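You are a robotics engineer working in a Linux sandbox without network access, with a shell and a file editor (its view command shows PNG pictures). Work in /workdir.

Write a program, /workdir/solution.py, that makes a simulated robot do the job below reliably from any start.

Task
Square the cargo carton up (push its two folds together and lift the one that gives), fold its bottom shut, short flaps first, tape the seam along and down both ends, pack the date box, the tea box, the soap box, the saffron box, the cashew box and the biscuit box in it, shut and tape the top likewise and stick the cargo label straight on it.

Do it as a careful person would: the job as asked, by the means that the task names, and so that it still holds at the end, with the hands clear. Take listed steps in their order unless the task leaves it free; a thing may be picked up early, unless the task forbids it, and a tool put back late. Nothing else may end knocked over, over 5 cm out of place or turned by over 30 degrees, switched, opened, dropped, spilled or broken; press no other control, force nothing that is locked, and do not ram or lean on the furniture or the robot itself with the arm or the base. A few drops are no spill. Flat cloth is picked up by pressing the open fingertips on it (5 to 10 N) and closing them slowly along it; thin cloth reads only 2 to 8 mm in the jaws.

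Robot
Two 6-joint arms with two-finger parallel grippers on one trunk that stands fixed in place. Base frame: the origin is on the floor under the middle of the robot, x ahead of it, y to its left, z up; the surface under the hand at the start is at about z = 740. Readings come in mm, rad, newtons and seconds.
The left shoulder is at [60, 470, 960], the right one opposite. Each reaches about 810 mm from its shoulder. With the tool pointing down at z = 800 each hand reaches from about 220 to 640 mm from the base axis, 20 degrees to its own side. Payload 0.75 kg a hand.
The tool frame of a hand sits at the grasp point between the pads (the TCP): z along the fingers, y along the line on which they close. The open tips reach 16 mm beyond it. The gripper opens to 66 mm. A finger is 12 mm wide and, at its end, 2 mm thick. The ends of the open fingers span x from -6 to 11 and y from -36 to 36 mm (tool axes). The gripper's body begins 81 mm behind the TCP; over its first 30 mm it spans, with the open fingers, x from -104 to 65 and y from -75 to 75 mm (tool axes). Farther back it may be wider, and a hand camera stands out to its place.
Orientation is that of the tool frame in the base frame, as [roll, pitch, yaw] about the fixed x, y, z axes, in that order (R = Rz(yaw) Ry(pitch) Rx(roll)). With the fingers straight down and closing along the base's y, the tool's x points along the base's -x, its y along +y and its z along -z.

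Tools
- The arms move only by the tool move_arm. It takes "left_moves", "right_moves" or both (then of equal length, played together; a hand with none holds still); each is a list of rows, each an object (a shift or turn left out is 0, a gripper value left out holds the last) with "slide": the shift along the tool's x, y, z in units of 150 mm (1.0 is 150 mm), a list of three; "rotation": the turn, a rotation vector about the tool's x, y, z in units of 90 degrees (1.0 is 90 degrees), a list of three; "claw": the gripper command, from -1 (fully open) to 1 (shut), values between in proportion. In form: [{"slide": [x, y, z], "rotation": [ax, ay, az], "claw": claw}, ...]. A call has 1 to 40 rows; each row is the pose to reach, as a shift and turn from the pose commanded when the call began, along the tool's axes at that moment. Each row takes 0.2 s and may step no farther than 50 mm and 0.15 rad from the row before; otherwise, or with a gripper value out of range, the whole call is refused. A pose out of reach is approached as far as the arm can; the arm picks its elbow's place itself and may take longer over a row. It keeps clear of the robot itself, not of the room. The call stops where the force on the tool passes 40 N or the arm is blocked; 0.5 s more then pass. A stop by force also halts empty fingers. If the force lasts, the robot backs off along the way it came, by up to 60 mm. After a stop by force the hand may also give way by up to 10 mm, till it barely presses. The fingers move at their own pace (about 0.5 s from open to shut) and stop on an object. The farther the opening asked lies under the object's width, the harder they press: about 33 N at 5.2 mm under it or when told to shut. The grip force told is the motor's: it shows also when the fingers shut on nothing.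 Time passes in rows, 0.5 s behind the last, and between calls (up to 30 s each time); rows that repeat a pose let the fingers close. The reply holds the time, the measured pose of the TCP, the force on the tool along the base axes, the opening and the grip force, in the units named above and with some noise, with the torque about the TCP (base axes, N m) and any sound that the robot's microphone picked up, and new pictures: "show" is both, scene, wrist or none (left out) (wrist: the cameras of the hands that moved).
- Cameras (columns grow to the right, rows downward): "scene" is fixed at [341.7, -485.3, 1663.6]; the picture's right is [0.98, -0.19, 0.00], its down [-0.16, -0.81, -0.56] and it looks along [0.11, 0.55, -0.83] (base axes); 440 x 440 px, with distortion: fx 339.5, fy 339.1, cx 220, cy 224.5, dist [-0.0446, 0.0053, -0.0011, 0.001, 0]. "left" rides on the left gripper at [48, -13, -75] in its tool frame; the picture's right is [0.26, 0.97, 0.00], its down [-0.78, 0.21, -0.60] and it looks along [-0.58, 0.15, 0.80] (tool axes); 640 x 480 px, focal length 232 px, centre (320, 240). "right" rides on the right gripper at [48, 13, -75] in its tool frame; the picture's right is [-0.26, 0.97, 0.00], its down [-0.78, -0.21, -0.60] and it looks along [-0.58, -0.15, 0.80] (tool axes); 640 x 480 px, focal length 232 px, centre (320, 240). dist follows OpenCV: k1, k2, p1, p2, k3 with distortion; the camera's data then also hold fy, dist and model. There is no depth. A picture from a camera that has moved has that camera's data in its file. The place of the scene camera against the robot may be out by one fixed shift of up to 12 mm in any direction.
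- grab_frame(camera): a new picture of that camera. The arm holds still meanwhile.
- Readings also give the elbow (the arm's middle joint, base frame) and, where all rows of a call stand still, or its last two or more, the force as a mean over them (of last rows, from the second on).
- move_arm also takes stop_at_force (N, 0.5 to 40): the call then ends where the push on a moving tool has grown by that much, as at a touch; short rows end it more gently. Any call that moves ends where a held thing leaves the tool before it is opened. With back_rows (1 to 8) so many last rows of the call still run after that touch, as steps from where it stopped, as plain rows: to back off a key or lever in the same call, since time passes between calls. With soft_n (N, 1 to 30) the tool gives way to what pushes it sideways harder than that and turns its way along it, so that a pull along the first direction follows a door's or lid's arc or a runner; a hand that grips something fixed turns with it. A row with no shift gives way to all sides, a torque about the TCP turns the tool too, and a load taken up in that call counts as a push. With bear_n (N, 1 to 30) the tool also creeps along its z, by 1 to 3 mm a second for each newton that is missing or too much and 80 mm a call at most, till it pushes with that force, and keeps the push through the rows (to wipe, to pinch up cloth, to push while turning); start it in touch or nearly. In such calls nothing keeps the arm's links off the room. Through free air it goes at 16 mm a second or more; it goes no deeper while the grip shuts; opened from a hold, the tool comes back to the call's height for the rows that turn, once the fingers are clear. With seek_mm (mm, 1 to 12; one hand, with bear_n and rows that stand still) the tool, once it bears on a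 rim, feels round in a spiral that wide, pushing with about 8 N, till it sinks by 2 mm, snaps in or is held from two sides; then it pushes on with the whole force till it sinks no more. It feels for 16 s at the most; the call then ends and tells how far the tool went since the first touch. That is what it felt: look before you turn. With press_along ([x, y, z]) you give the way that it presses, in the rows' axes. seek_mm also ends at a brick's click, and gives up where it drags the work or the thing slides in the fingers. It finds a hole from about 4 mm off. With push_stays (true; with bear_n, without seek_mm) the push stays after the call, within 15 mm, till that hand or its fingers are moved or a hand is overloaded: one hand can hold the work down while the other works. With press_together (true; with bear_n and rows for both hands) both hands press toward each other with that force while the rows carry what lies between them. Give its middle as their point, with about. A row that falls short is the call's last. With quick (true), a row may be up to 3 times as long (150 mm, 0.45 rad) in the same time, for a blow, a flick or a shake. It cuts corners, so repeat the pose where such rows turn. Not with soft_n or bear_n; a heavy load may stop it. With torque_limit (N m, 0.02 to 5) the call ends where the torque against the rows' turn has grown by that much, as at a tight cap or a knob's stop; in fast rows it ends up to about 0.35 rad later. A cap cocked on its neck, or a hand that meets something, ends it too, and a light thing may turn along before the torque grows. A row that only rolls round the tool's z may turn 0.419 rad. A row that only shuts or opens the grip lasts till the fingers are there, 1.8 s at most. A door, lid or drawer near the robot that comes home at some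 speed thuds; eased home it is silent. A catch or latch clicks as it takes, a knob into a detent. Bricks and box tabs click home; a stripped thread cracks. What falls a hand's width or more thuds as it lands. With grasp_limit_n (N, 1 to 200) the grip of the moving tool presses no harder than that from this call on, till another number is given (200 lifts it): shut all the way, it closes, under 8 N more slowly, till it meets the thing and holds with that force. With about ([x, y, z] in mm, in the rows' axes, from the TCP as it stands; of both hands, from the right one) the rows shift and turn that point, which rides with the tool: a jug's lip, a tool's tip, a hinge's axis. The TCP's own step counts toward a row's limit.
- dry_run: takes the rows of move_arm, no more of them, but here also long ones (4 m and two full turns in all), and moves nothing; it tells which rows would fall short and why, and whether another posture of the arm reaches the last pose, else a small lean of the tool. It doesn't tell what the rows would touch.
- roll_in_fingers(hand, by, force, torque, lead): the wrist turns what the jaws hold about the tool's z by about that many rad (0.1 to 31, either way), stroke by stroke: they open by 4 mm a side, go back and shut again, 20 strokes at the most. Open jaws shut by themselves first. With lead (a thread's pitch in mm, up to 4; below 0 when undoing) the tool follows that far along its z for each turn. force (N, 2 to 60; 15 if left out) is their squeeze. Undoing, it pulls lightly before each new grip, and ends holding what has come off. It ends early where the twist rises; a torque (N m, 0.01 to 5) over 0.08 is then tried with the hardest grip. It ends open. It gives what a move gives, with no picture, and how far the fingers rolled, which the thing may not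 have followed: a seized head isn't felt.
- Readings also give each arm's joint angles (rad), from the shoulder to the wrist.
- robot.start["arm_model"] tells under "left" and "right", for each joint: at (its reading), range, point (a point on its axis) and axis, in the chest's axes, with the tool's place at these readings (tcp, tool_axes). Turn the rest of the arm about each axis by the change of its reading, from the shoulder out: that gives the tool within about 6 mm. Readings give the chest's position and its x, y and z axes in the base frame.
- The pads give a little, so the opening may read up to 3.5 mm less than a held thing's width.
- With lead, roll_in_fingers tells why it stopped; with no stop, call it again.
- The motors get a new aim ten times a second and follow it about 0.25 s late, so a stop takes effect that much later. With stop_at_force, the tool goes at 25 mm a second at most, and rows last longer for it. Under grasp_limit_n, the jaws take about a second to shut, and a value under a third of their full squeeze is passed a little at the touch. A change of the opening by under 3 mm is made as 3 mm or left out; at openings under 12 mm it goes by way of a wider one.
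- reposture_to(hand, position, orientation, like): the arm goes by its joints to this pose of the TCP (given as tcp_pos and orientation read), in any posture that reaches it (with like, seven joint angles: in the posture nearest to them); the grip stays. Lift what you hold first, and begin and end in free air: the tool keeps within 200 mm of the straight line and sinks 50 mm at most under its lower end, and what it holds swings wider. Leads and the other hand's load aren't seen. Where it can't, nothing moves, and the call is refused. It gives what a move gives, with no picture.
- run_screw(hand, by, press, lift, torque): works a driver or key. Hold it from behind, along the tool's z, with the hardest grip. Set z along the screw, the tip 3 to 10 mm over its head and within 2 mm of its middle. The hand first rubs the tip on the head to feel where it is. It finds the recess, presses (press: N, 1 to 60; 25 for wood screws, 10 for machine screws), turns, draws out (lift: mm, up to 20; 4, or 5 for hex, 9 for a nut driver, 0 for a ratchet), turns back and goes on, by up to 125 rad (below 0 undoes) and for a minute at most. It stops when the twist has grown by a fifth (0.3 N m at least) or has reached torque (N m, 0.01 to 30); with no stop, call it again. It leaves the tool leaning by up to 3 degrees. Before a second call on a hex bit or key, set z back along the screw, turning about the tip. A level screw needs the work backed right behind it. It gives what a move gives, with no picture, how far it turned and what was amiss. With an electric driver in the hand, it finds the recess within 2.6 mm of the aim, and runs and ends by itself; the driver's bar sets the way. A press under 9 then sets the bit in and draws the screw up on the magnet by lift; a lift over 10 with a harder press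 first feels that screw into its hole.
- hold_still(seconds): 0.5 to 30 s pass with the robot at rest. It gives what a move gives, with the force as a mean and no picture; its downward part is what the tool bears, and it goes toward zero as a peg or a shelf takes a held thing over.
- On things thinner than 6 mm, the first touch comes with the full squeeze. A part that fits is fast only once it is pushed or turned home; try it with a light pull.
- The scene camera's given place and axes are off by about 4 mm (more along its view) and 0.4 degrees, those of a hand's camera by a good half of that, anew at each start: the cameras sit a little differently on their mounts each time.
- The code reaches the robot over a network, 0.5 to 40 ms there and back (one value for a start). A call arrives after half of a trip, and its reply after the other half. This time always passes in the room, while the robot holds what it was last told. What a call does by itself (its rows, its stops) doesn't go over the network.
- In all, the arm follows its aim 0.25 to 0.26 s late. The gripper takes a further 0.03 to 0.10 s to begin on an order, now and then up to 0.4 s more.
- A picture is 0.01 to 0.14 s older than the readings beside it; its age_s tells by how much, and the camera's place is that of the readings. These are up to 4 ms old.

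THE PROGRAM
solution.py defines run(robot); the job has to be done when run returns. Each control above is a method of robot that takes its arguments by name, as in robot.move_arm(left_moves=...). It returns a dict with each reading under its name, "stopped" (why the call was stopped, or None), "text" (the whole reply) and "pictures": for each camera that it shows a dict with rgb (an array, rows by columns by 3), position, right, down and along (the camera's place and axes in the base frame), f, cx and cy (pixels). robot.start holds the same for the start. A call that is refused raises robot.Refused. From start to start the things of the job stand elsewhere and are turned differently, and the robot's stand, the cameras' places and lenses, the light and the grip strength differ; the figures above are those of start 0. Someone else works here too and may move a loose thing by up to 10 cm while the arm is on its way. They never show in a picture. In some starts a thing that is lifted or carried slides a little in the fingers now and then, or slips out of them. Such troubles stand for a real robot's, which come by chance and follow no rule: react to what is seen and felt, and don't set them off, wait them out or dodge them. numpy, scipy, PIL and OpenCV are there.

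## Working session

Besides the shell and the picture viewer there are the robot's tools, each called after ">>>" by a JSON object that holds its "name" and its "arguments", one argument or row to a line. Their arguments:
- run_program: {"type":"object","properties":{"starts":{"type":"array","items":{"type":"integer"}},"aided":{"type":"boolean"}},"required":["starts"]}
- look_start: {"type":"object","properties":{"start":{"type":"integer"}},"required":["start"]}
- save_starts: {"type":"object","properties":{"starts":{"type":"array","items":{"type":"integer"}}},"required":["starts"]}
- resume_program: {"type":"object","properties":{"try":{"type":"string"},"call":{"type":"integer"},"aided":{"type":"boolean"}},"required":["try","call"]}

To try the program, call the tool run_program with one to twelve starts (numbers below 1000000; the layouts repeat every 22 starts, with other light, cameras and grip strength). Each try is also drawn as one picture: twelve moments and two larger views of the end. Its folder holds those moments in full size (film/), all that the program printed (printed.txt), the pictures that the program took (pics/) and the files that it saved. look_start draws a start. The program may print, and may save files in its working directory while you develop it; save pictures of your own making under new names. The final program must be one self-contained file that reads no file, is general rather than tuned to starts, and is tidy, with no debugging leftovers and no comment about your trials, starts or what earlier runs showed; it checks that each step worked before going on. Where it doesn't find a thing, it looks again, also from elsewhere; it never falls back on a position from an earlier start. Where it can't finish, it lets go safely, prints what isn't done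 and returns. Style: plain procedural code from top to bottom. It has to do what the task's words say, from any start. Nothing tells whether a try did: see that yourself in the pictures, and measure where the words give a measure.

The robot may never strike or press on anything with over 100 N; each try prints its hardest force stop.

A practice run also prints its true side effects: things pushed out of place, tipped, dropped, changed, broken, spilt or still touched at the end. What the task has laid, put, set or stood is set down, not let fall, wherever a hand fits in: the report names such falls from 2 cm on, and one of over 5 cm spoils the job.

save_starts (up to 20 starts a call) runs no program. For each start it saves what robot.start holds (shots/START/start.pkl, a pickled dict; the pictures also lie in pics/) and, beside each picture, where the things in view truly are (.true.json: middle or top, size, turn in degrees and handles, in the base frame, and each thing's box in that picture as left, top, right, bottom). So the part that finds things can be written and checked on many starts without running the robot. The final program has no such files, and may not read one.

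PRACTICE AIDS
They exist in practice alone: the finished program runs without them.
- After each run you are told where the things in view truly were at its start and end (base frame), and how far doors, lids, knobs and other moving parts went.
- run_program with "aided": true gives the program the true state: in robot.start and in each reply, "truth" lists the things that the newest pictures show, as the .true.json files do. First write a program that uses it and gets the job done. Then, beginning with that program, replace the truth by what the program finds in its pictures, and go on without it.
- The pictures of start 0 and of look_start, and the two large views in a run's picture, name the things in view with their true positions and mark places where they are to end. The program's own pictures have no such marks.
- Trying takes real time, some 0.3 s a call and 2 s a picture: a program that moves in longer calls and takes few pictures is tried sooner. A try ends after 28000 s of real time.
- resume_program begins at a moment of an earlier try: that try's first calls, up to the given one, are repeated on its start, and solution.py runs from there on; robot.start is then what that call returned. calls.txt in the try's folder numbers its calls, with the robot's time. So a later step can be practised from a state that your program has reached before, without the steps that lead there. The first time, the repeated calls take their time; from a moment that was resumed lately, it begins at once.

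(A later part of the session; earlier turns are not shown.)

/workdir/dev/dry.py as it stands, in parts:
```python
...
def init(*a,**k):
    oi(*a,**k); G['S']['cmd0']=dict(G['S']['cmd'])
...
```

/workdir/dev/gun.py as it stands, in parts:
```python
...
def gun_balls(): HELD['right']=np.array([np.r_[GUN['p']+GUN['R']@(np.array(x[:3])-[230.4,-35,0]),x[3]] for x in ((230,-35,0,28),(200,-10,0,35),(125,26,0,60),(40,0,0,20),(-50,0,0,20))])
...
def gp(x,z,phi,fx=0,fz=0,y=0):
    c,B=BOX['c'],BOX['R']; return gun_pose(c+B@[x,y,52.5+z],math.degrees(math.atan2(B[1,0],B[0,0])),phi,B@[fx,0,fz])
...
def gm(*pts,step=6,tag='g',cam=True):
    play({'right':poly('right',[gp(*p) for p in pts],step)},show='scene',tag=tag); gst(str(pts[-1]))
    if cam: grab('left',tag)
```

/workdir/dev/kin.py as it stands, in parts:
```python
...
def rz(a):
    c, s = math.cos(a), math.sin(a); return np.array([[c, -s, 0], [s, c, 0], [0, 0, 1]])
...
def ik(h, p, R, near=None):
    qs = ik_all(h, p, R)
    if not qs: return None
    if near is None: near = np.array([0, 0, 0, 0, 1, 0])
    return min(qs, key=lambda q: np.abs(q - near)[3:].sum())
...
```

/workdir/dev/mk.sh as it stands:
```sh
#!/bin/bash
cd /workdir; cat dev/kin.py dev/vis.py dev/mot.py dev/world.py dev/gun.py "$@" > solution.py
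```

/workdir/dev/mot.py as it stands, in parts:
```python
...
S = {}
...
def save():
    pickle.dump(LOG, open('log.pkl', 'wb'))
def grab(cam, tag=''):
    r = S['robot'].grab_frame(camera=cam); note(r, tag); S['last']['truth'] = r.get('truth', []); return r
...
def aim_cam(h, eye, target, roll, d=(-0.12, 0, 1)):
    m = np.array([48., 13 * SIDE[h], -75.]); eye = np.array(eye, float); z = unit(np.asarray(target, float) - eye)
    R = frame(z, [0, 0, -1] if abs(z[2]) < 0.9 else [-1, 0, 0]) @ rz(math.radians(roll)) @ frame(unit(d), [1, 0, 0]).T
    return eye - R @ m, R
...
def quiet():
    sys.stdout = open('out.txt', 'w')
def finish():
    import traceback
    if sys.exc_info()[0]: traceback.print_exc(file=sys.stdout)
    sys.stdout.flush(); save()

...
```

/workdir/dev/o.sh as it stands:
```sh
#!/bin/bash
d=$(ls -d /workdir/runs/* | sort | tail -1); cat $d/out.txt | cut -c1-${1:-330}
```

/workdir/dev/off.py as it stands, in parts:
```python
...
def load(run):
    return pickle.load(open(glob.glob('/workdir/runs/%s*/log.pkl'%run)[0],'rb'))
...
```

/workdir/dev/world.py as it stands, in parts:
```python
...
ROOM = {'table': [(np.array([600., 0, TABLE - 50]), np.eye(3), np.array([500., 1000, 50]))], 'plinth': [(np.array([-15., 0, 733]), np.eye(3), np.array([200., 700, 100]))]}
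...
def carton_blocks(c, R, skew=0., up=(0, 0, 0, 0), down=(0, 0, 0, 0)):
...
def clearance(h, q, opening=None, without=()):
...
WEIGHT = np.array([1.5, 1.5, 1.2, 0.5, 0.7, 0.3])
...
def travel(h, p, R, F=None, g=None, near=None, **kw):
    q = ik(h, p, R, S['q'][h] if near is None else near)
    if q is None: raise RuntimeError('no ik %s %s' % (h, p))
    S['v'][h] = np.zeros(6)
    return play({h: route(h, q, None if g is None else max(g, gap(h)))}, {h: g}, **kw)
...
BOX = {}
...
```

```bash
cd /workdir/dev; cat vis.py off.py dry.py
```

```text
import cv2
from scipy.optimize import least_squares
TABLE = 740.0
CAL = {'left': np.zeros(12), 'right': np.zeros(12), 'scene': np.zeros(6)}
CAST = dict.fromkeys(CAL, (0.0, 0.0))
def view_of(pic, name, reply):
    v = {'name': name, 'rgb': pic['rgb'], 'p': np.array(pic['position'], float), 'R': np.column_stack([pic['right'], pic['down'], pic['along']]),
         'f': np.array([pic['f'], pic.get('fy', pic['f'])]), 'c': np.array([pic['cx'], pic['cy']]) - 0.5, 'dist': np.array(pic.get('dist', np.zeros(5)), float)}
    if name != 'scene': v['q'] = np.delete(np.array(reply[name + '_joint angles'], float), 2)
    a = cv2.GaussianBlur(pic['rgb'].astype(np.float32), (0, 0), 0.7) + 6
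    v['rg'], v['gb'], v['lum'] = np.log(a[..., 0] / a[..., 1]), np.log(a[..., 1] / a[..., 2]), a.max(2) - 6
    v['a'] = a
    rg, gb = v['rg'][::4, ::4], v['gb'][::4, ::4]
    m = (rg < -0.08) & (rg > -0.4) & (gb > -0.05) & (gb < 0.3) & (v['lum'][::4, ::4] > 60)
    if m.sum() > 400: CAST[name] = np.median(rg[m]) + 0.2, np.median(gb[m]) - 0.13
    v['rg'] -= CAST[name][0]; v['gb'] -= CAST[name][1]
    return v
def true_pose(h, q, p, R, cal=None):
    cal = CAL[h] if cal is None else cal
    p0, R0 = fk(h, q); p1, R1 = fk(h, q + cal[:6]); D = R1 @ R0.T
    return p1 + D @ (p - p0), D @ R
def camera(v, cal=None):
    cal = (cal or CAL)[v['name']]
    p, R = (v['p'], v['R']) if v['name'] == 'scene' else true_pose(v['name'], v['q'], v['p'], v['R'], cal)
    return p + R @ cal[-6:-3], R @ rotvec(cal[-3:])
def project(v, P, cam=None):
    p, R = cam or camera(v); c = (np.asarray(P, float) - p) @ R
    z = np.maximum(c[..., 2], 1e-3); x, y = c[..., 0] / z, c[..., 1] / z
    k1, k2, p1, p2, k3 = v['dist']
    if k1 or k2:
        r = np.minimum(x * x + y * y, 2.0); g = 1 + r * (k1 + r * (k2 + r * k3))
        x, y = x * g + 2 * p1 * x * y + p2 * (r + 2 * x * x), y * g + p1 * (r + 2 * y * y) + 2 * p2 * x * y
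    return np.where(c[..., 2:] > 15, np.stack([x, y], -1) * v['f'] + v['c'], -1e4)
def sample(img, uv, fill=0.0):
    uv = np.asarray(uv, np.float32); s = uv.shape[:-1]; uv = uv.reshape(-1, 2); n = len(uv)
    uv = np.vstack([uv, np.zeros((-n % 256 or 256, 2), np.float32)]).reshape(-1, 256, 2)
    out = cv2.remap(img.astype(np.float32, copy=False), uv[..., 0], uv[..., 1], cv2.INTER_LINEAR, borderMode=cv2.BORDER_CONSTANT, borderValue=[fill] * 4)
    return out.reshape((-1,) + img.shape[2:])[:n].reshape(s + img.shape[2:])
def ramp(x, a, b): return np.clip((x - a) / (b - a), 0, 1)
def brown(v):
    if 'brown' not in v:
        v['brown'] = ramp(v['rg'], 0.04, 0.11) * ramp(v['rg'], 0.5, 0.4) * ramp(v['gb'], 0.16, 0.23) * ramp(v['lum'], 15, 30)
    return v['brown']
def green(v):
    if 'green' not in v:
        v['green'] = ramp(v['rg'], -0.06, -0.12) * ramp(v['rg'], -0.45, -0.35) * ramp(v['gb'], -0.02, 0.04) * ramp(v['gb'], 0.32, 0.25) * ramp(v['lum'], 20, 35)
    return v['green']
# a block is (centre, axes, half sizes)
def outline(blocks, eye, gap=8.0):
    """Points (block, place in block, edge way, outward way) on the outline of the blocks as seen from eye."""
    out = []
    for b, (c, R, s) in enumerate(blocks):
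        e = (eye - c) @ R
        for k in range(3):
            i, j = (k + 1) % 3, (k + 2) % 3
            if s[k] < 4: continue
            for si in (-1, 1):
                for sj in (-1, 1):
                    if (si * e[i] > s[i]) == (sj * e[j] > s[j]): continue
                    n = max(2, int(2 * s[k] / gap)); L = np.zeros((n, 10)); L[:, 0] = b
                    L[:, 1 + k] = (np.arange(n) + 0.5) / n * 2 - 1; L[:, 1 + i] = si; L[:, 1 + j] = sj
                    L[:, 4 + k] = 1; L[:, 7 + i] = si; L[:, 7 + j] = sj; out.append(L)
    return np.vstack(out)
def on_blocks(blocks, L, shift=0):
    b = L[:, 0].astype(int); c, R, s = (np.array(x)[b] for x in zip(*blocks))
    return c + np.einsum('nij,nj->ni', R, L[:, 1:4] * s + shift)
def hits(blocks, eye, P):
    """How far along eye->P (1 at P) the first block lies."""
    t = np.full(len(P), np.inf)
    for c, R, s in blocks:
        e = (eye - c) @ R; d = (P - eye) @ R; d = np.where(np.abs(d) < 1e-9, 1e-9, d)
        a, b = (-s - e) / d, (s - e) / d; lo, hi = np.minimum(a, b).max(1), np.maximum(a, b).min(1)
        t = np.where((lo < hi) & (lo > 0), np.minimum(t, lo), t)
    return t
def find_edges(v, cam, blocks, inside, outside, reach, gap=8.0):
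    L = outline(blocks, cam[0], gap); P = on_blocks(blocks, L)
    L = L[np.isinf(hits(blocks, cam[0], on_blocks(blocks, L, L[:, 7:10] * 2.5)))]
    if not len(L): return L, np.zeros((0, 2)), np.zeros((0, 2))
    u = project(v, on_blocks(blocks, L), cam); t = project(v, on_blocks(blocks, L, L[:, 4:7]), cam) - u
    n = t[:, ::-1] * [1, -1] / (np.linalg.norm(t, axis=1, keepdims=True) + 1e-9)
    n *= np.sign(((project(v, on_blocks(blocks, L, L[:, 7:10]), cam) - u) * n).sum(1))[:, None]
    d = np.arange(-reach - 5, reach + 5.1, 1.0); uv = u[:, None] + d[None, :, None] * n[:, None]
    a, b = sample(inside, uv), sample(outside, uv); m = len(d) - 10
    score = np.minimum(sum(a[:, k:k + m] for k in (1, 2, 3)), sum(b[:, k:k + m] for k in (7, 8, 9))) / 3
    k = np.argmax(score - 0.15 * np.abs(d[5:-5]) / reach, 1); ok = score[np.arange(len(k)), k] > 0.7
    L, n, u = L[ok], n[ok], (u + n * d[5 + k][:, None])[ok]
    if len(L):
        d = np.arange(-4.5, 4.6, 0.5); c = sample(v['a'], u[:, None] + d[None, :, None] * n[:, None])
        way = c[:, -3:].mean(1) - c[:, :3].mean(1)
        g = np.maximum(np.einsum('nkc,nc->nk', np.diff(c, axis=1), way), 0) ** 3
        u = u + n * ((g * (d[1:] - 0.25)).sum(1) / (g.sum(1) + 1e-9))[:, None]
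    return L, n, u
def fit_outline(views, model, x0, sigma, masks, reaches, cameras=None, gap=8.0):
    """Fit the blocks model(x) to the outlines in the views; returns x and the misses in pixels per view."""
    x0 = np.array(x0, float); sigma = np.array(sigma, float); z = np.zeros(len(x0))
    cameras = cameras or (lambda x, fixed=[camera(v) for v in views]: fixed)
    for reach in reaches:
        x = x0 + z * sigma
        found = [find_edges(v, c, model(x), *masks(v), reach, gap) for v, c in zip(views, cameras(x))]
        def misses(z):
            x = x0 + z * sigma; blocks = model(x)
            return [((project(v, on_blocks(blocks, L), c) - u) * n).sum(1) if len(L) else np.zeros(0) for v, c, (L, n, u) in zip(views, cameras(x), found)]
        def cost(z):
            r = np.concatenate(misses(z)) / (0.15 * reach + 0.3)
            return np.r_[np.sign(r) * np.sqrt(np.log1p(r * r)) * 0.5, z]
        z = least_squares(cost, z, max_nfev=12).x
    return x0 + z * sigma, misses(z)
def flat_blocks(x):
    R = rz(x[2]); o = np.array([x[0], x[1], TABLE]); out = []
    for y, z, w, d, a in ((0, 2, 120, 137, 0), (-205, 5.5, 85, 133, -0.035), (35, 8.5, 85, 133, -0.035), (-170, 11.7, 120, 137, 0)):
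        out.append((o + R @ [0, y, z], R @ rx(a), np.array([d, w - 1.5, 1.75])))
    return out
def guess_flat(views):
    gx, gy = np.meshgrid(np.arange(0, 900, 5.), np.arange(-500, 500, 5.), indexing='ij'); P = np.stack([gx, gy, gx * 0 + TABLE + 10], -1)
    vote = sum(sample(brown(v) - green(v), project(v, P)) for v in views).astype(np.float32); best = (-1e9,)
    k = np.stack(np.meshgrid(np.arange(-55, 56) * 5., np.arange(-55, 56) * 5., indexing='ij'), -1)
    for a in np.radians(np.arange(-50, 51, 2)):
        l = np.abs(k @ rz(a)[:2, :2]); K = 2.0 * ((l[..., 0] < 135) & (l[..., 1] < 205)) - ((l[..., 0] < 155) & (l[..., 1] < 225))
        s = cv2.filter2D(vote, -1, K.astype(np.float32), borderType=cv2.BORDER_CONSTANT); i = np.unravel_index(np.argmax(s), s.shape)
        if s[i] > best[0]: best = (s[i], np.r_[P[i][:2] + rz(a)[:2, 1] * 85, a])
    return best[1]
CAL_SIGMA = np.r_[np.radians([2, 1.5, 1.5, 4, 4, 4]), 1.5, 1.5, 1.5, np.radians([.2, .2, .2])]
def calibrate(views, x, loose=30):
    def cal(x): return {'left': x[3:15], 'right': x[15:27], 'scene': x[27:33]}
    sigma = np.r_[loose, loose, 0.1, CAL_SIGMA, CAL_SIGMA, 7, 7, 7, np.radians([.3, .3, .3])]
    x, miss = fit_outline(views, flat_blocks, np.r_[x, np.zeros(30)], sigma, lambda v: (brown(v), green(v)), (40, 25, 10, 4, 3), lambda x: [camera(v, cal(x)) for v in views], 12.0)
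    CAL.update(cal(x))
    return x[:3], miss
import glob,pickle,json,sys,warnings
exec(open('/workdir/dev/kin.py').read());exec(open('/workdir/dev/vis.py').read())
np.set_printoptions(precision=1,suppress=True,linewidth=200)
def load(run):
    return pickle.load(open(glob.glob('/workdir/runs/%s*/log.pkl'%run)[0],'rb'))
def views(L,tag=None,ns=None):
    out=[]
    for e in L:
        if (tag is None or e['tag']==tag) and (ns is None or e['n'] in ns):
            for n,p in e['cams'].items(): v=view_of(p,n,e);v['n']=e['n'];v['e']=e;out.append(v)
    return out
def tr(L,name):
    for e in L:
        for t in e.get('truth',[]):
            if t['name']==name: return t
import runpy,sys,pickle,glob,os,copy
import numpy as np
os.makedirs('/tmp/dry',exist_ok=True); os.chdir('/tmp/dry')
M=runpy.run_path('/workdir/solution.py'); G=M['run'].__globals__
G['quiet']=lambda:None; G['save']=lambda:None
class Ref(Exception): pass
class Fake:
    Refused=Ref
    def __init__(s):
        s.start=pickle.load(open('/workdir/shots/%s/start.pkl'%(sys.argv[1] if len(sys.argv)>1 else 0),'rb')); s.cur=None; s.worst={}
        s.start['truth']=[t for f in glob.glob('/workdir/shots/%s/pics/*.true.json'%(sys.argv[1] if len(sys.argv)>1 else 0)) for t in __import__('json').load(open(f))['things']]
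    def ini(s):
        if s.cur is None:
            s.r={k:v for k,v in G['S']['last'].items() if k in('truth',) or k.startswith(('left_','right_','clock'))}
            s.cur={h:G['S']['cmd0'][h] for h in G['HANDS']}; s.q={h:G['joints'](h) for h in G['HANDS']}
    def put(s,h,p,R):
        q=G['ik'](h,p,R,s.q[h])
        if q is None: print('DRY unreachable',h,p); return
        d=np.abs(q-s.q[h]).max()
        if d>0.45: print('DRY jump',h,np.degrees(s.q[h]).round(),np.degrees(q).round())
        s.q[h]=q; s.r[h+'_tcp_pos']=list(p); s.r[h+'_orientation']=list(G['Rot'].from_matrix(R).as_euler('xyz')); s.r[h+'_joint angles']=list(np.insert(q,2,0))
    def rep(s): return dict(s.r,stopped=None,text='',pictures={})
    def move_arm(s,**k):
        s.ini()
        for h in G['HANDS']:
            if h+'_moves' not in k: continue
            p0,R0=s.cur[h]; pp,RR=p0,R0; m=9
            for row in k[h+'_moves']:
                p=p0+R0@np.array(row['slide'])*150; R=R0@G['rotvec'](np.array(row['rotation'])*np.pi/2)
                if np.linalg.norm(p-pp)>50 or np.linalg.norm(G['logrot'](RR.T@R))>0.15: print('DRY long row',h,G['S']['n'],np.linalg.norm(p-pp),np.linalg.norm(G['logrot'](RR.T@R)))
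                pp,RR=p,R; s.put(h,p,R); m=min(m,abs(s.q[h][4]))
            s.cur[h]=(p,R)
            if '-v' in sys.argv or m<0.15: print('  dry',G['S']['n']+1,h,len(k[h+'_moves']),np.degrees(s.q[h]).round(),'min q4 %.0f'%np.degrees(m))
        return s.rep()
    def reposture_to(s,hand,position,orientation,like):
        s.ini(); s.q[hand]=np.delete(like,2); s.cur[hand]=(np.array(position),G['rpy'](orientation)); s.put(hand,*s.cur[hand]); print('  dry swing',hand,np.degrees(s.q[hand]).round()); return s.rep()
    def grab_frame(s,camera): s.ini(); return {'pictures':{},'truth':s.r.get('truth',[])}
    def hold_still(s,seconds): s.ini(); return s.rep()
oi=G['init']
def init(*a,**k):
    oi(*a,**k); G['S']['cmd0']=dict(G['S']['cmd'])
G['init']=init
if 'from_truth' in G:
    oft=G['from_truth']; seen=[]
    def ft(R0,*a,**k):
        if not seen: seen.append(1); return oft(R0,*a,**k)
        G['BOX'].update(R=R0,sk=0.); G['ROOM']['carton']=G['carton_blocks'](G['BOX']['c'],R0,0.,np.radians(G['BOX'].get('up',[0,0,0,0])))
    G['from_truth']=ft
if '-v' not in sys.argv:
    for f in ('status','gs'): G[f]=lambda *a,**k:None
M['run'](Fake())
```

```bash
cd /workdir; dev/o.sh; python3 dev/up.py - 4 left:g 300,80,930 330
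```

```text
170 left off roller [14.  2. 12.] phi 90 lean 0 F [-3. -5.  4.] gap 21.7 handle [-4. -5.  5.] ([365.0, -40.0, 876.0], -22.0, 90) lbf90 bbf90 fbf90 rbf90
173 g !! None ['heard: rip, rip']
173 (70, 12, 92, 0, -6, 4) roller [64. -1. 12.] phi 92 lean 0 F [-2. -4.  5.] gap 21.7 handle [-5. -5.  4.] ([366.0, -37.0, 876.0], -22.0, 90) lbf90 bbf90 fbf90 ltf0
175 g !! None ['heard: rip']
175 (108, 12, 95, 0, -6, 4) roller [104.  -1.  12.] phi 95 lean 0 F [-3. -4.  5.] gap 21.7 handle [-5. -4.  5.] ([366.0, -37.0, 876.0], -22.0, 90) lbf90 bbf90 fbf90 ltf0
177 (160, 14, 99, 0, 0, 4) roller [157.  -0.   5.] phi 98 lean -0 F [-1. -7. -4.] gap 21.7 handle [-5. -4.  4.] ([366.0, -36.0, 876.0], -22.0, 90) lbf90 bbf90 fbf90 ltf0
179 (165, -5, 99, 0, 0, 4) roller [162.  -1. -12.] phi 98 lean -0 F [ 0. -6. -3.] gap 21.7 handle [-5. -4.  4.] ([366.0, -36.0, 876.0], -22.0, 90) lbf90 bbf90 fbf90 ltf0
181 g !! None ['heard: snap']
181 (165, -20, 99, 0, 0, 4) roller [165.  -2. -25.] phi 99 lean 0 F [-1. -6. -2.] gap 21.7 handle [-4. -4.  4.] ([366.0, -36.0, 876.0], -22.0, 90) lbf90 bbf90 fbf90 ltf0
183 (165, -35, 99, 0, 0, 4) roller [171.  -5. -26.] phi 99 lean 1 F [ 0. -4.  1.] gap 21.7 handle [-5. -4.  4.] ([366.0, -36.0, 876.0], -22.0, 90) lbf90 bbf90 fbf90 ltf0
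/workdir/runs/040_start18 7 (1500, 600)
```

View /workdir/runs/040_start18/film.png

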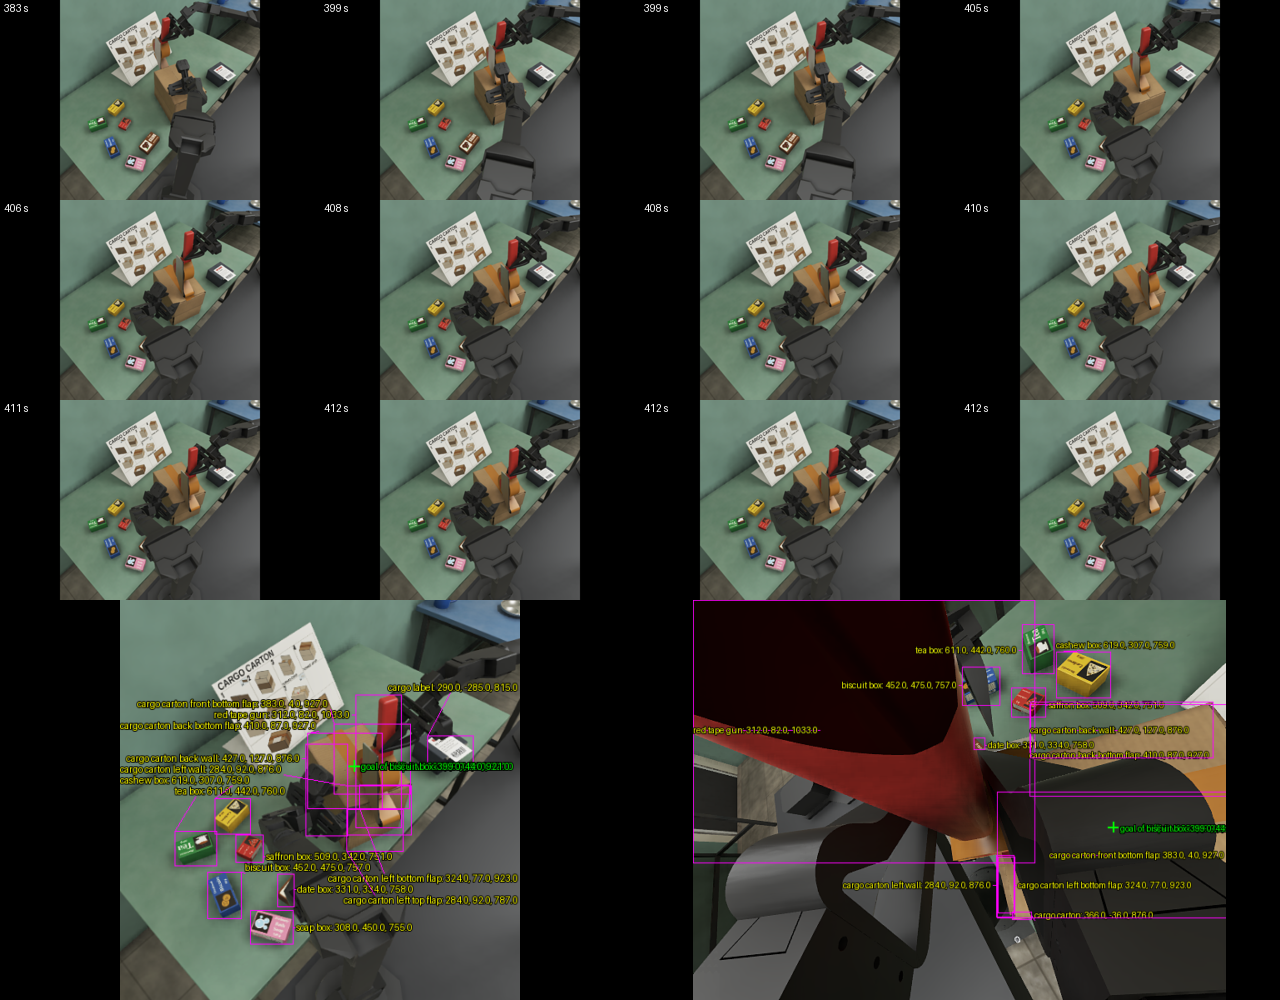

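```bash
cd /workdir; python3 dev/up.py - 3 left:g 290,85,925 220 173,174,176,178,180,182,184
```

```text
/workdir/runs/040_start18 6 (1440, 768)
```

View /workdir/v.png

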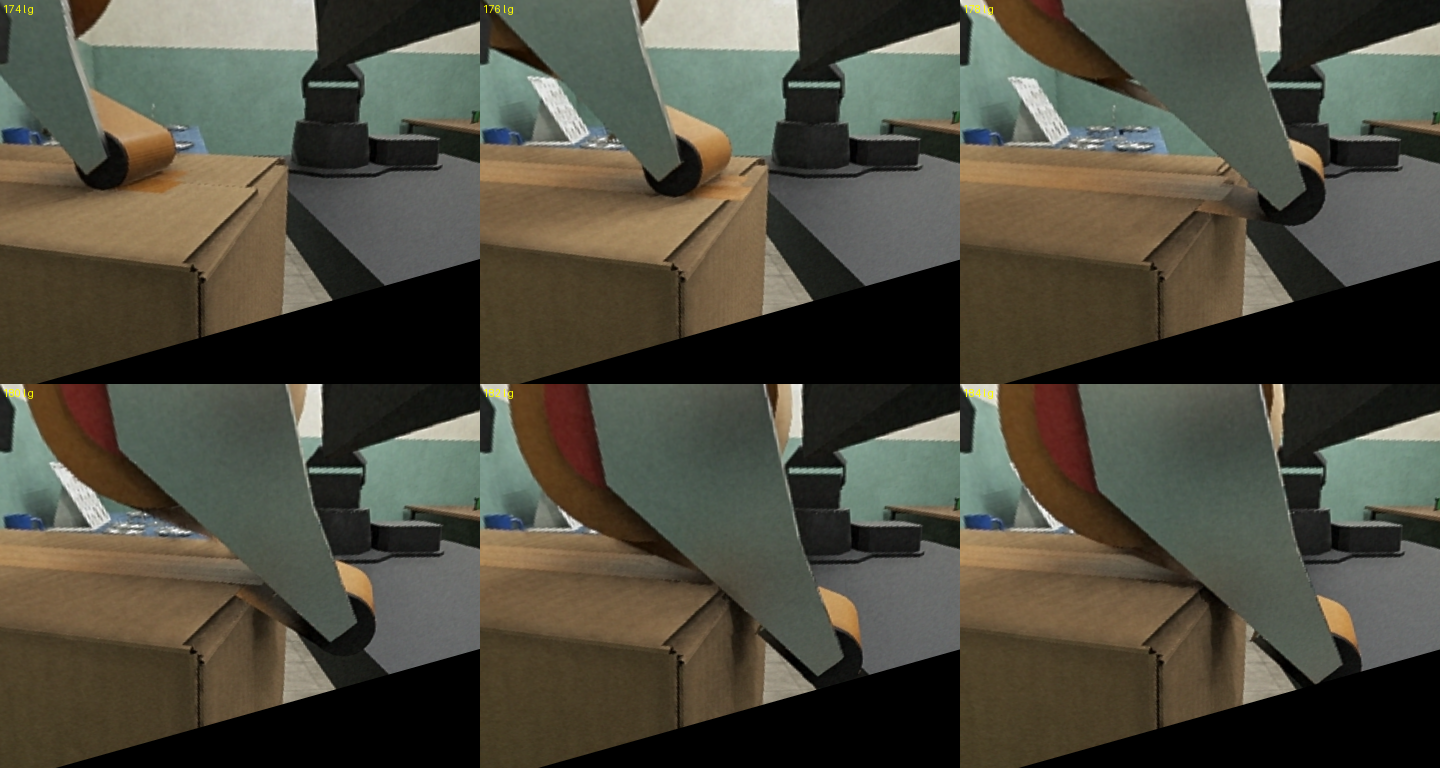

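```bash
cd /workdir
cat > dev/e23.py <<'E'
def peek(h,eye,target,tag='g'):
    best=None
    for roll in range(-180,180,15):
        p,R=aim_cam(h,eye,target,roll); q=ik(h,p,R,S['q'][h])
        if q is None or abs(q[4])<0.3 or np.abs(q[3:]).max()>2.9: continue
        cl=clearance(h,q)
        if cl<12: continue
        s=np.abs((q-S['q'][h])*WEIGHT).sum()
        if best is None or s<best[0]: best=(s,p,R)
    if best is None: print('no peek',eye); return
    travel(h,*best[1:]); return grab(h,tag)
def run(robot):
    init(robot,('040',184)); quiet()
    try:
        BOX.update(c=np.array([397,44,876.]),up=[90,90,90,90],R=rz(math.radians(158)),sk=-0.036); ROOM['carton']=carton_blocks(BOX['c'],BOX['R'],0,np.radians(BOX['up'])); gun_balls()
        c,B=BOX['c'],BOX['R']
        gm((180,-20,99,0,0,4),(180,60,99,0,0,4))
        travel('right',*gp(0,120,90,0,0,250))
        grab('left','g')
        peek('left',c+B@[215,-90,110],c+B@[120,0,30])
        peek('left',c+B@[200,-10,150],c+B@[120,0,30])
        peek('left',c+B@[0,-20,240],c+B@[0,0,50])
        peek('left',c+B@[-190,-90,150],c+B@[-120,0,30])
        peek('left',c+B@[-160,-120,120],c+B@[-120,0,30])
    finally: finish()
E
dev/mk.sh dev/e23.py; python3 dev/dry.py 18 -v
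```

```text
JUMP right g 7 [  64.7   17.1   72.3 -166.8  -37.2   -5.2] [ 64.7  17.1  73.4  13.6  36.1 174.3]
DRY jump right [ 67.  17.  74.  10.  32. 175.] [  67.   17.   73. -170.  -33.   -5.]
  dry 185 right 18 [  67.   18.   58. -173.  -51.   -1.] min q4 28
185 (180, 60, 99, 0, 0, 4) roller [182.  -0.  70.] phi 98 lean 1 F [ 0. -4.  1.] gap 21.7 handle [-19.  -6. -94.] ([366.0, -36.0, 876.0], -22.0, 90) lbf90 bbf90 fbf90 ltf0
  dry 187 right 11 [  31.  -17.   89. -149.  -68.  -40.] min q4 52
  dry 189 left 22 [ 35.  -6. 145. -64. -34. 141.] min q4 34
  dry 191 left 27 [ 63.  -9. 129. -20.  29. 144.] min q4 3
  dry 193 left 9 [ 45.  21.  66.  15.  83. 153.] min q4 33
no peek [ 606.9   56.3 1026. ]
no peek [590.3  95.3 996. ]
```

```bash
cd /workdir; sed -i 's/gm((180,-20,99,0,0,4),(180,60,99,0,0,4))/gm((178,-20,103,0,0,4),(178,40,112,0,0,4))/; s/c+B@\[-190,-90,150\]/c+B@[-170,-60,170]/; s/c+B@\[-160,-120,120\]/c+B@[-150,-140,150]/' dev/e23.py; dev/mk.sh dev/e23.py; python3 dev/dry.py 18 -v
```

```text
  dry 185 right 11 [ 59.  19.  67.  30.  41. 167.] min q4 28
185 (178, 40, 112, 0, 0, 4) roller [180.  -3.  51.] phi 112 lean 2 F [ 0. -4.  1.] gap 21.7 handle [ 31.  -3. -53.] ([366.0, -36.0, 876.0], -22.0, 90) lbf90 bbf90 fbf90 ltf0
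  dry 187 right 10 [ 31. -17.  89.  31.  62. 140.] min q4 44
  dry 189 left 22 [ 35.  -6. 145. -64. -34. 141.] min q4 34
  dry 191 left 27 [ 63.  -9. 129. -20.  29. 144.] min q4 3
  dry 193 left 9 [ 45.  21.  66.  15.  83. 153.] min q4 33
no peek [ 577.1   35.9 1046. ]
  dry 195 left 9 [ 23.  54.  32.  58.  92. 163.] min q4 86
```

>>> {"name": "resume_program", "arguments": {
  "try": "040_start18",
  "call": 184,
  "aided": true
}}

```text
start 18: the program ran to its end; ended at 434 s after 12 calls; force stops 0; side effects: parcel gun is still touched; picture: runs/041_start18/film.png
truly, at the start (base frame, mm): cargo carton middle [383.0, 102.0, 742.0], turned -86.0 degrees; date box middle [331.0, 334.0, 758.0], turned 96.0 degrees; cargo carton inside top [339.0, 99.0, 828.0], turned -86.0 degrees; tea box middle [611.0, 442.0, 760.0], turned 66.0 degrees; soap box middle [308.0, 450.0, 755.0], turned -153.0 degrees; saffron box middle [509.0, 342.0, 751.0], turned -74.0 degrees; cashew box middle [619.0, 307.0, 759.0], turned 99.0 degrees; biscuit box middle [452.0, 475.0, 757.0], turned -20.0 degrees; cargo label middle [292.0, -286.0, 815.0], turned -101.0 degrees; cargo carton back bottom flap middle [300.0, -74.0, 752.0], turned to 0.0 degrees (shut 90.0, open 0.0); cargo carton back wall middle [394.0, -68.0, 752.0], turned to 178.0 degrees (shut 90.0, open 0.0); cargo carton front bottom flap middle [289.0, 96.0, 742.0], turned to 0.0 degrees (shut 90.0, open 0.0); cargo carton left bottom flap middle [291.0, 131.0, 749.0], turned to 0.0 degrees (shut 90.0, open 0.0); cargo carton left wall middle [381.0, 137.0, 749.0], turned to 2.0 degrees (shut 90.0, open 0.0); cargo carton back top flap middle [488.0, -62.0, 752.0], turned to 0.0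 degrees (shut 90.0, open 0.0); cargo carton front top flap middle [477.0, 108.0, 742.0], turned to 0.0 degrees (shut 90.0, open 0.0)
truly, at the end (base frame, mm): cargo carton middle [366.0, -36.0, 876.0], turned -22.0 degrees; date box middle [331.0, 334.0, 758.0], turned 96.0 degrees; cargo carton inside top [399.0, 44.0, 921.0], turned -22.0 degrees; tea box middle [611.0, 442.0, 760.0], turned 66.0 degrees; soap box middle [308.0, 450.0, 755.0], turned -153.0 degrees; saffron box middle [509.0, 342.0, 751.0], turned -74.0 degrees; cashew box middle [619.0, 307.0, 759.0], turned 99.0 degrees; biscuit box middle [452.0, 475.0, 757.0], turned -20.0 degrees; cargo label middle [290.0, -285.0, 815.0], turned -99.0 degrees; red tape gun middle [363.0, -207.0, 1188.0], turned 133.0 degrees; cargo carton right bottom flap middle [469.0, 14.0, 923.0], turned to 90.0 degrees (shut 90.0, open 0.0); cargo carton back bottom flap middle [410.0, 87.0, 927.0], turned to 90.1 degrees (shut 90.0, open 0.0); cargo carton right wall middle [509.0, -1.0, 876.0], turned to 92.1 degrees (shut 90.0, open 0.0); cargo carton back wall middle [427.0, 127.0, 876.0], turned to 87.9 degrees (shut 90.0, open 0.0); cargo carton front bottom flap middle [383.0, 4.0, 927.0], turned to 90.3 degrees (shut 90.0, open 0.0); cargo carton left bottom flap middle [324.0, 77.0, 923.0], turned to 90.0 degrees (shut 90.0, open 0.0)
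truly, parts that move: cargo carton back bottom flap turns from 90 (shut) to 0 (open) degrees: 0 at the start, 0 to 90.1 on the way, 90.1 at the end; cargo carton back wall turns from 90 (shut) to 0 (open) degrees: 178 at the start, 87.9 to 178 on the way, 87.9 at the end; cargo carton front bottom flap turns from 90 (shut) to 0 (open) degrees: 0 at the start, 0 to 90.3 on the way, 90.3 at the end; cargo carton left bottom flap turns from 90 (shut) to 0 (open) degrees: 0 at the start, 0 to 90 on the way, 90 at the end; cargo carton left wall turns from 90 (shut) to 0 (open) degrees: 2 at the start, 2 to 92.1 on the way, 92.1 at the end; cargo carton back top flap turns from 90 (shut) to 0 (open) degrees: 0 at the start, -3.3 to 0.1 on the way, 0.1 at the end; cargo carton front top flap turns from 90 (shut) to 0 (open) degrees: 0 at the start, 0 to 0 on the way, 0 at the end; cargo carton left top flap turns from 90 (shut) to 0 (open) degrees: 0 at the start, 0 to 0 on the way, 0 at the end
```

```bash
cd /workdir; dev/o.sh; python3 dev/mont.py - 3 0.8 left:g
```

```text
185 (178, 40, 112, 0, 0, 4) roller [180.   5.  40.] phi 111 lean 0 F [ 1.  6. -7.] gap 21.7 handle [-5. -5.  3.] ([366.0, -36.0, 876.0], -22.0, 90) lbf90 bbf90 fbf90 ltf0
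no peek [ 577.1   35.9 1046. ]
/workdir/runs/041_start18 6 (1536, 768)
```

View /workdir/v.png

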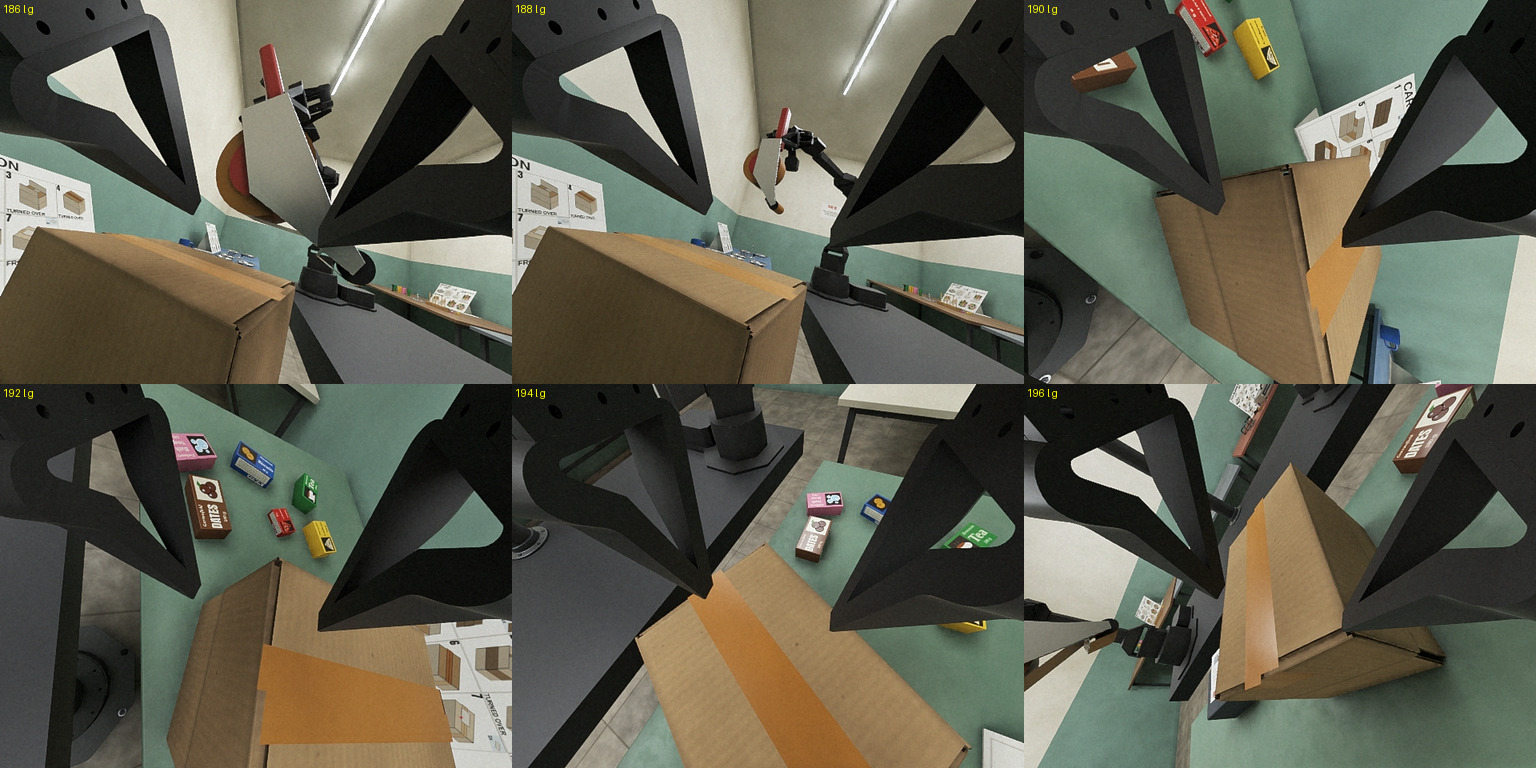

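```bash
cd /workdir; python3 - <<'E'
import pickle,glob
from PIL import Image
L=pickle.load(open(glob.glob('runs/041*/log.pkl')[0],'rb'))
im={e['n']:Image.fromarray(e['cams']['left']['rgb']).rotate(180) for e in L if 'left' in e['cams']}
W=Image.new('RGB',(1500,600))
W.paste(im[196].crop((220,310,380,430)).resize((750,562),Image.BICUBIC),(0,0))
W.paste(im[190].crop((280,290,440,450)).resize((600,600),Image.BICUBIC),(760,0))
W.save('v.png')
E
for r in 037 038 039; do cat runs/${r}*/out.txt | cut -c1-250; echo; done
```

```text
carton [396.  38. 876.] 157.0 -2.1
[[-0.81, 0.0, 0.59], [0.0, 1.0, 0.0], [-0.59, 0.0, -0.81]]
146  roller [ 572. -259.  917.] d [ -5.2  -2.2 -17.4] F [ 0.1  0.6 -6.8] gap 21.7 ([520.0, -394.0, 927.0], 89.0, 7, [[536.0, -487.0, 937.0]]) []
149  roller [544. -24. 897.] d [ 0.5 -0.3  0.5] F [-6.  -4.7 -5.4] gap 21.7 ([587.0, -33.0, 1041.0], -5.0, 91, [[564.0, -26.0, 1133.0]]) []
149  |l [356  88 946] d[9 9 5] F[ 5 -2 17] g66 |r [ 566  -26 1092] d[1 0 0] F[-6 -5 -5] g22 | bbf88 fbf90 lbf90 rbf90 bw88 lw92 (array([365, -41, 876]), -23.0, 90)

carton [396.  40. 876.] 157.0 -2.1
151 -45 roller [532. -16. 868.] d [  5.1   2.5 -15.5] F [ 7.4  4.6 -3.1] gap 21.7 ([577.0, -23.0, 1013.0], -16.0, 90, [[555.0, -15.0, 1105.0]]) []
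151  |l [356  88 946] d[9 9 5] F[ 5 -1 17] g66 |r [ 557  -16 1064] d[  5   3 -15] F[ 7  5 -3] g22 | bbf88 fbf90 lbf90 rbf90 bw88 lw92 (array([365, -41, 876]), -23.0, 90)
['cargo carton', 'cargo carton inside', 'cargo label', 'red tape gun']
153 -45 roller [515.  -7. 869.] d [ -4.6  10.7 -14.2] F [ 6.5  0.8 -3.9] gap 21.7 ([560.0, -12.0, 1014.0], -18.0, 90, [[535.0, -3.0, 1106.0]]) []
153  |l [356  88 946] d[9 9 5] F[ 4  0 17] g66 |r [ 538   -4 1065] d[ -5  11 -14] F[ 6  1 -4] g22 | bbf89 fbf90 lbf90 rbf90 bw88 lw92 (array([365, -41, 876]), -23.0, 90)
['cargo carton', 'cargo carton inside', 'cargo label', 'red tape gun']
155 -20 roller [515.  -7. 900.] d [-7.4 10.1 -8.4] F [ 0.1 -4.1 -6.3] gap 21.7 ([558.0, -12.0, 1045.0], -14.0, 91, [[532.0, -4.0, 1137.0]]) []
155  |l [356  88 946] d[9 9 5] F[ 3 -1 17] g66 |r [ 535   -4 1096] d[-7 10 -8] F[ 0 -4 -6] g22 | bbf89 fbf90 lbf90 rbf90 bw88 lw92 (array([365, -41, 876]), -23.0, 90)
['cargo carton', 'cargo carton inside', 'cargo label', 'red tape gun']
157 g !! None ['heard: rip']
157 10 roller [511.  -8. 931.] d [-7.3  7.5 -6. ] F [-3.5 -6.1 -5. ] gap 21.7 ([554.0, -13.0, 1077.0], -14.0, 91, [[528.0, -5.0, 1168.0]]) []
157  |l [356  88 946] d[9 9 5] F[ 4 -1 18] g66 |r [ 532   -5 1127] d[-7  8 -6] F[-4 -6 -5] g22 | bbf89 fbf90 lbf90 rbf90 bw88 lw92 (array([365, -41, 876]), -23.0, 90)
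['cargo carton', 'cargo carton inside', 'cargo label', 'red tape gun']
159 g !! None ['heard: rip']
159 50 roller [505. -23. 907.] d [ 25.7 -14.7 -34.4] F [11.2  3.2 -1.5] gap 22.0 ([551.0, -24.0, 1052.0], -38.0, 88, [[525.0, -10.0, 1142.0]]) []
159  |l [355  88 946] d[8 9 5] F[ 3  0 19] g66 |r [ 529  -12 1102] d[ 26 -15 -34] F[11  3 -2] g22 | bbf89 fbf90 lbf90 rbf90 bw88 lw92 (array([364, -41, 876]), -23.0, 90)
['cargo carton', 'cargo carton inside', 'cargo label', 'red tape gun']
161 100 roller [473. -10. 909.] d [ 35.3 -20.4 -31.8] F [12.6  2.9 -2.6] gap 24.5 ([523.0, -13.0, 1058.0], -26.0, 87, [[482.0, 4.0, 1142.0]]) []
161  |l [353  86 946] d[6 7 5] F[ 1  0 19] g66 |r [ 492    2 1104] d[ 35 -20 -32] F[13  3 -3] g24 | bbf89 fbf90 lbf90 rbf90 bw88 lw92 (array([361, -43, 876]), -23.0, 90)
['cargo carton', 'cargo carton inside', 'cargo label', 'red tape gun']
163 g !! None ['heard: rip']
163 150 roller [454.  -6. 911.] d [ 53.7 -33.2 -28.8] F [15.7  0.5 -2.1] gap 26.2 ([507.0, -14.0, 1061.0], -31.0, 84, [[463.0, 8.0, 1142.0]]) []
163  |l [347  83 946] d[0 4 5] F[-2  2 20] g66 |r [ 474    4 1106] d[ 54 -33 -29] F[16  0 -2] g26 | bbf89 fbf90 lbf90 rbf90 bw88 lw92 (array([349, -46, 876]), -25.0, 90)
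['cargo carton', 'cargo carton inside', 'cargo label', 'red tape gun']

carton [396.  40. 876.] 157.0 -2.1
157 g !! None ['heard: rip']
157 (-135.5, 0, 85, 6, 0, 6) roller [-127.    2.  -14.] phi 84 lean -1 F [-4. -1. -6.] gap 21.7 handle [-3. -6.  4.] ([365.0, -41.0, 876.0], -23.0, 90) lbf90 bbf89 fbf90 rbf90
159 (-133, 32, 85, 0, 0, 6) roller [-130.    4.   34.] phi 85 lean 0 F [ 4.  7. -8.] gap 21.7 handle [-3. -6.  4.] ([365.0, -41.0, 876.0], -23.0, 90) lbf90 bbf89 fbf90 rbf90
161 g !! None ['heard: rip']
161 (-108, 12, 85, 0, -6, 6) roller [-112.    1.   13.] phi 85 lean 1 F [-1. -2.  4.] gap 21.7 handle [-3. -6.  4.] ([365.0, -41.0, 876.0], -23.0, 90) lbf90 bbf89 fbf90 rbf90
163 g !! None ['heard: rip']
163 (-60, 12, 85, 0, -6, 6) roller [-69.   3.  12.] phi 84 lean 0 F [-4. -4.  6.] gap 21.7 handle [-3. -5.  5.] ([365.0, -41.0, 876.0], -23.0, 90) lbf90 bbf90 fbf90 rbf90
165 g !! None ['heard: rip']
165 (-10, 12, 87, 0, -6, 6) roller [-19.   3.  12.] phi 86 lean 0 F [-2. -5.  6.] gap 21.7 handle [-4. -5.  4.] ([365.0, -41.0, 876.0], -23.0, 90) lbf90 bbf90 fbf90 rbf90
167 g !! None ['heard: rip']
167 (20, 12, 90, 0, -6, 6) roller [12.  2. 12.] phi 89 lean 0 F [-3. -4.  5.] gap 21.7 handle [-3. -5.  5.] ([365.0, -41.0, 876.0], -23.0, 90) lbf90 bbf90 fbf90 rbf90
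```

View /workdir/v.png

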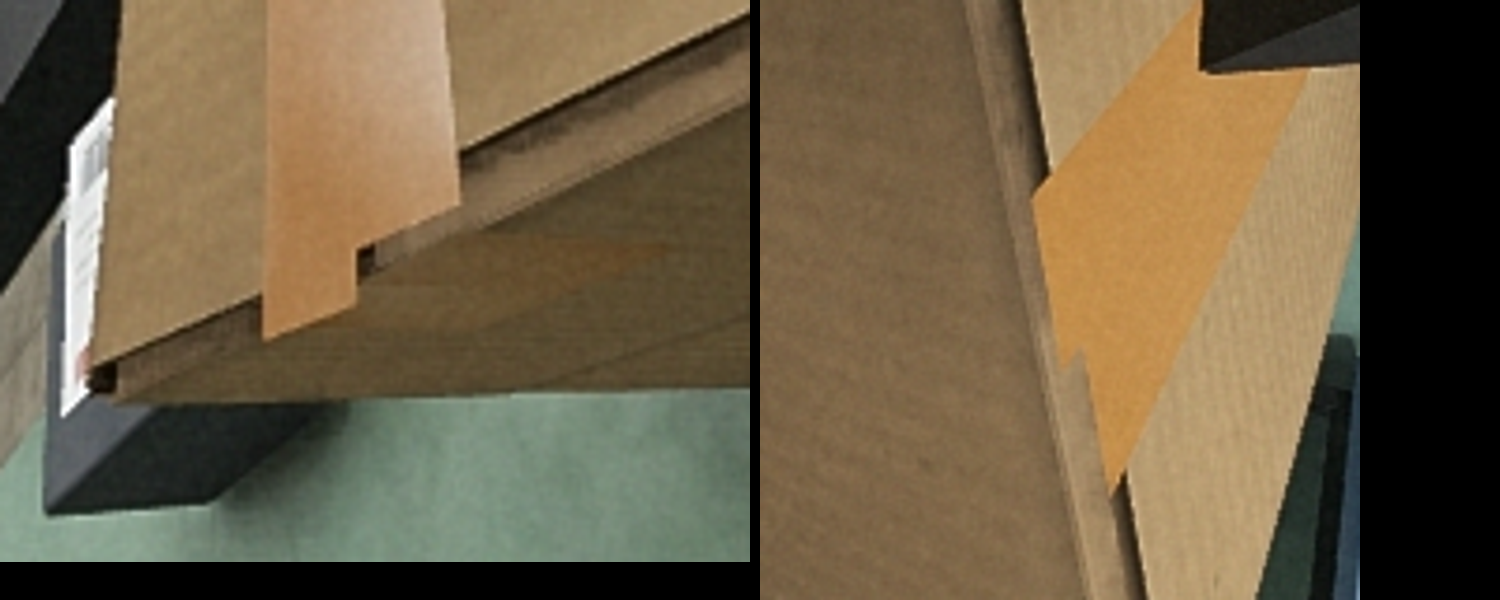

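```bash
cd /workdir; cat >> dev/gun.py <<'E'
def peek(h,eye,target,tag='g'):
    best=None
    for roll in range(-180,180,15):
        p,R=aim_cam(h,eye,target,roll); q=ik(h,p,R,S['q'][h])
        if q is None or abs(q[4])<0.3 or np.abs(q[3:]).max()>2.9: continue
        cl=clearance(h,q)
        if cl<12: continue
        s=np.abs((q-S['q'][h])*WEIGHT).sum()
        if best is None or s<best[0]: best=(s,p,R)
    if best is None: print('no peek',eye); return
    travel(h,*best[1:]); return grab(h,tag)
E
cat > dev/e23.py <<'E'
def run(robot):
    init(robot,('040',178)); quiet()
    try:
        BOX.update(c=np.array([397,44,876.]),up=[90,90,90,90],R=rz(math.radians(158)),sk=-0.036); ROOM['carton']=carton_blocks(BOX['c'],BOX['R'],0,np.radians(BOX['up'])); gun_balls()
        c,B=BOX['c'],BOX['R']
        gm((183,10,104,0,0,4)); gm((183,-15,104,0,0,4)); gm((183,-25,104,0,0,4)); gm((183,-33,104,0,0,4)); gm((183,-40,104,0,0,4))
        gm((190,-20,107,0,0,4),(190,40,115,0,0,4))
        travel('right',*gp(0,120,90,0,0,250))
        grab('left','g')
        peek('left',c+B@[215,-90,110],c+B@[120,0,30])
    finally: finish()
E
dev/mk.sh dev/e23.py; python3 dev/dry.py 18 -v | grep -v roller
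```

```text
  dry 179 right 3 [ 64.  17.  71.  18.  35. 171.] min q4 35
  dry 181 right 5 [ 64.  18.  76.  21.  31. 168.] min q4 31
  dry 183 right 2 [ 64.  18.  77.  22.  29. 167.] min q4 29
  dry 185 right 2 [ 64.  18.  79.  23.  28. 165.] min q4 28
  dry 187 right 2 [ 64.  18.  80.  24.  26. 164.] min q4 26
  dry 189 right 12 [ 58.  19.  68.  33.  40. 166.] min q4 28
  dry 191 right 10 [ 31. -17.  89.  31.  62. 140.] min q4 43
  dry 193 left 22 [ 35.  -6. 145. -64. -34. 141.] min q4 34
```

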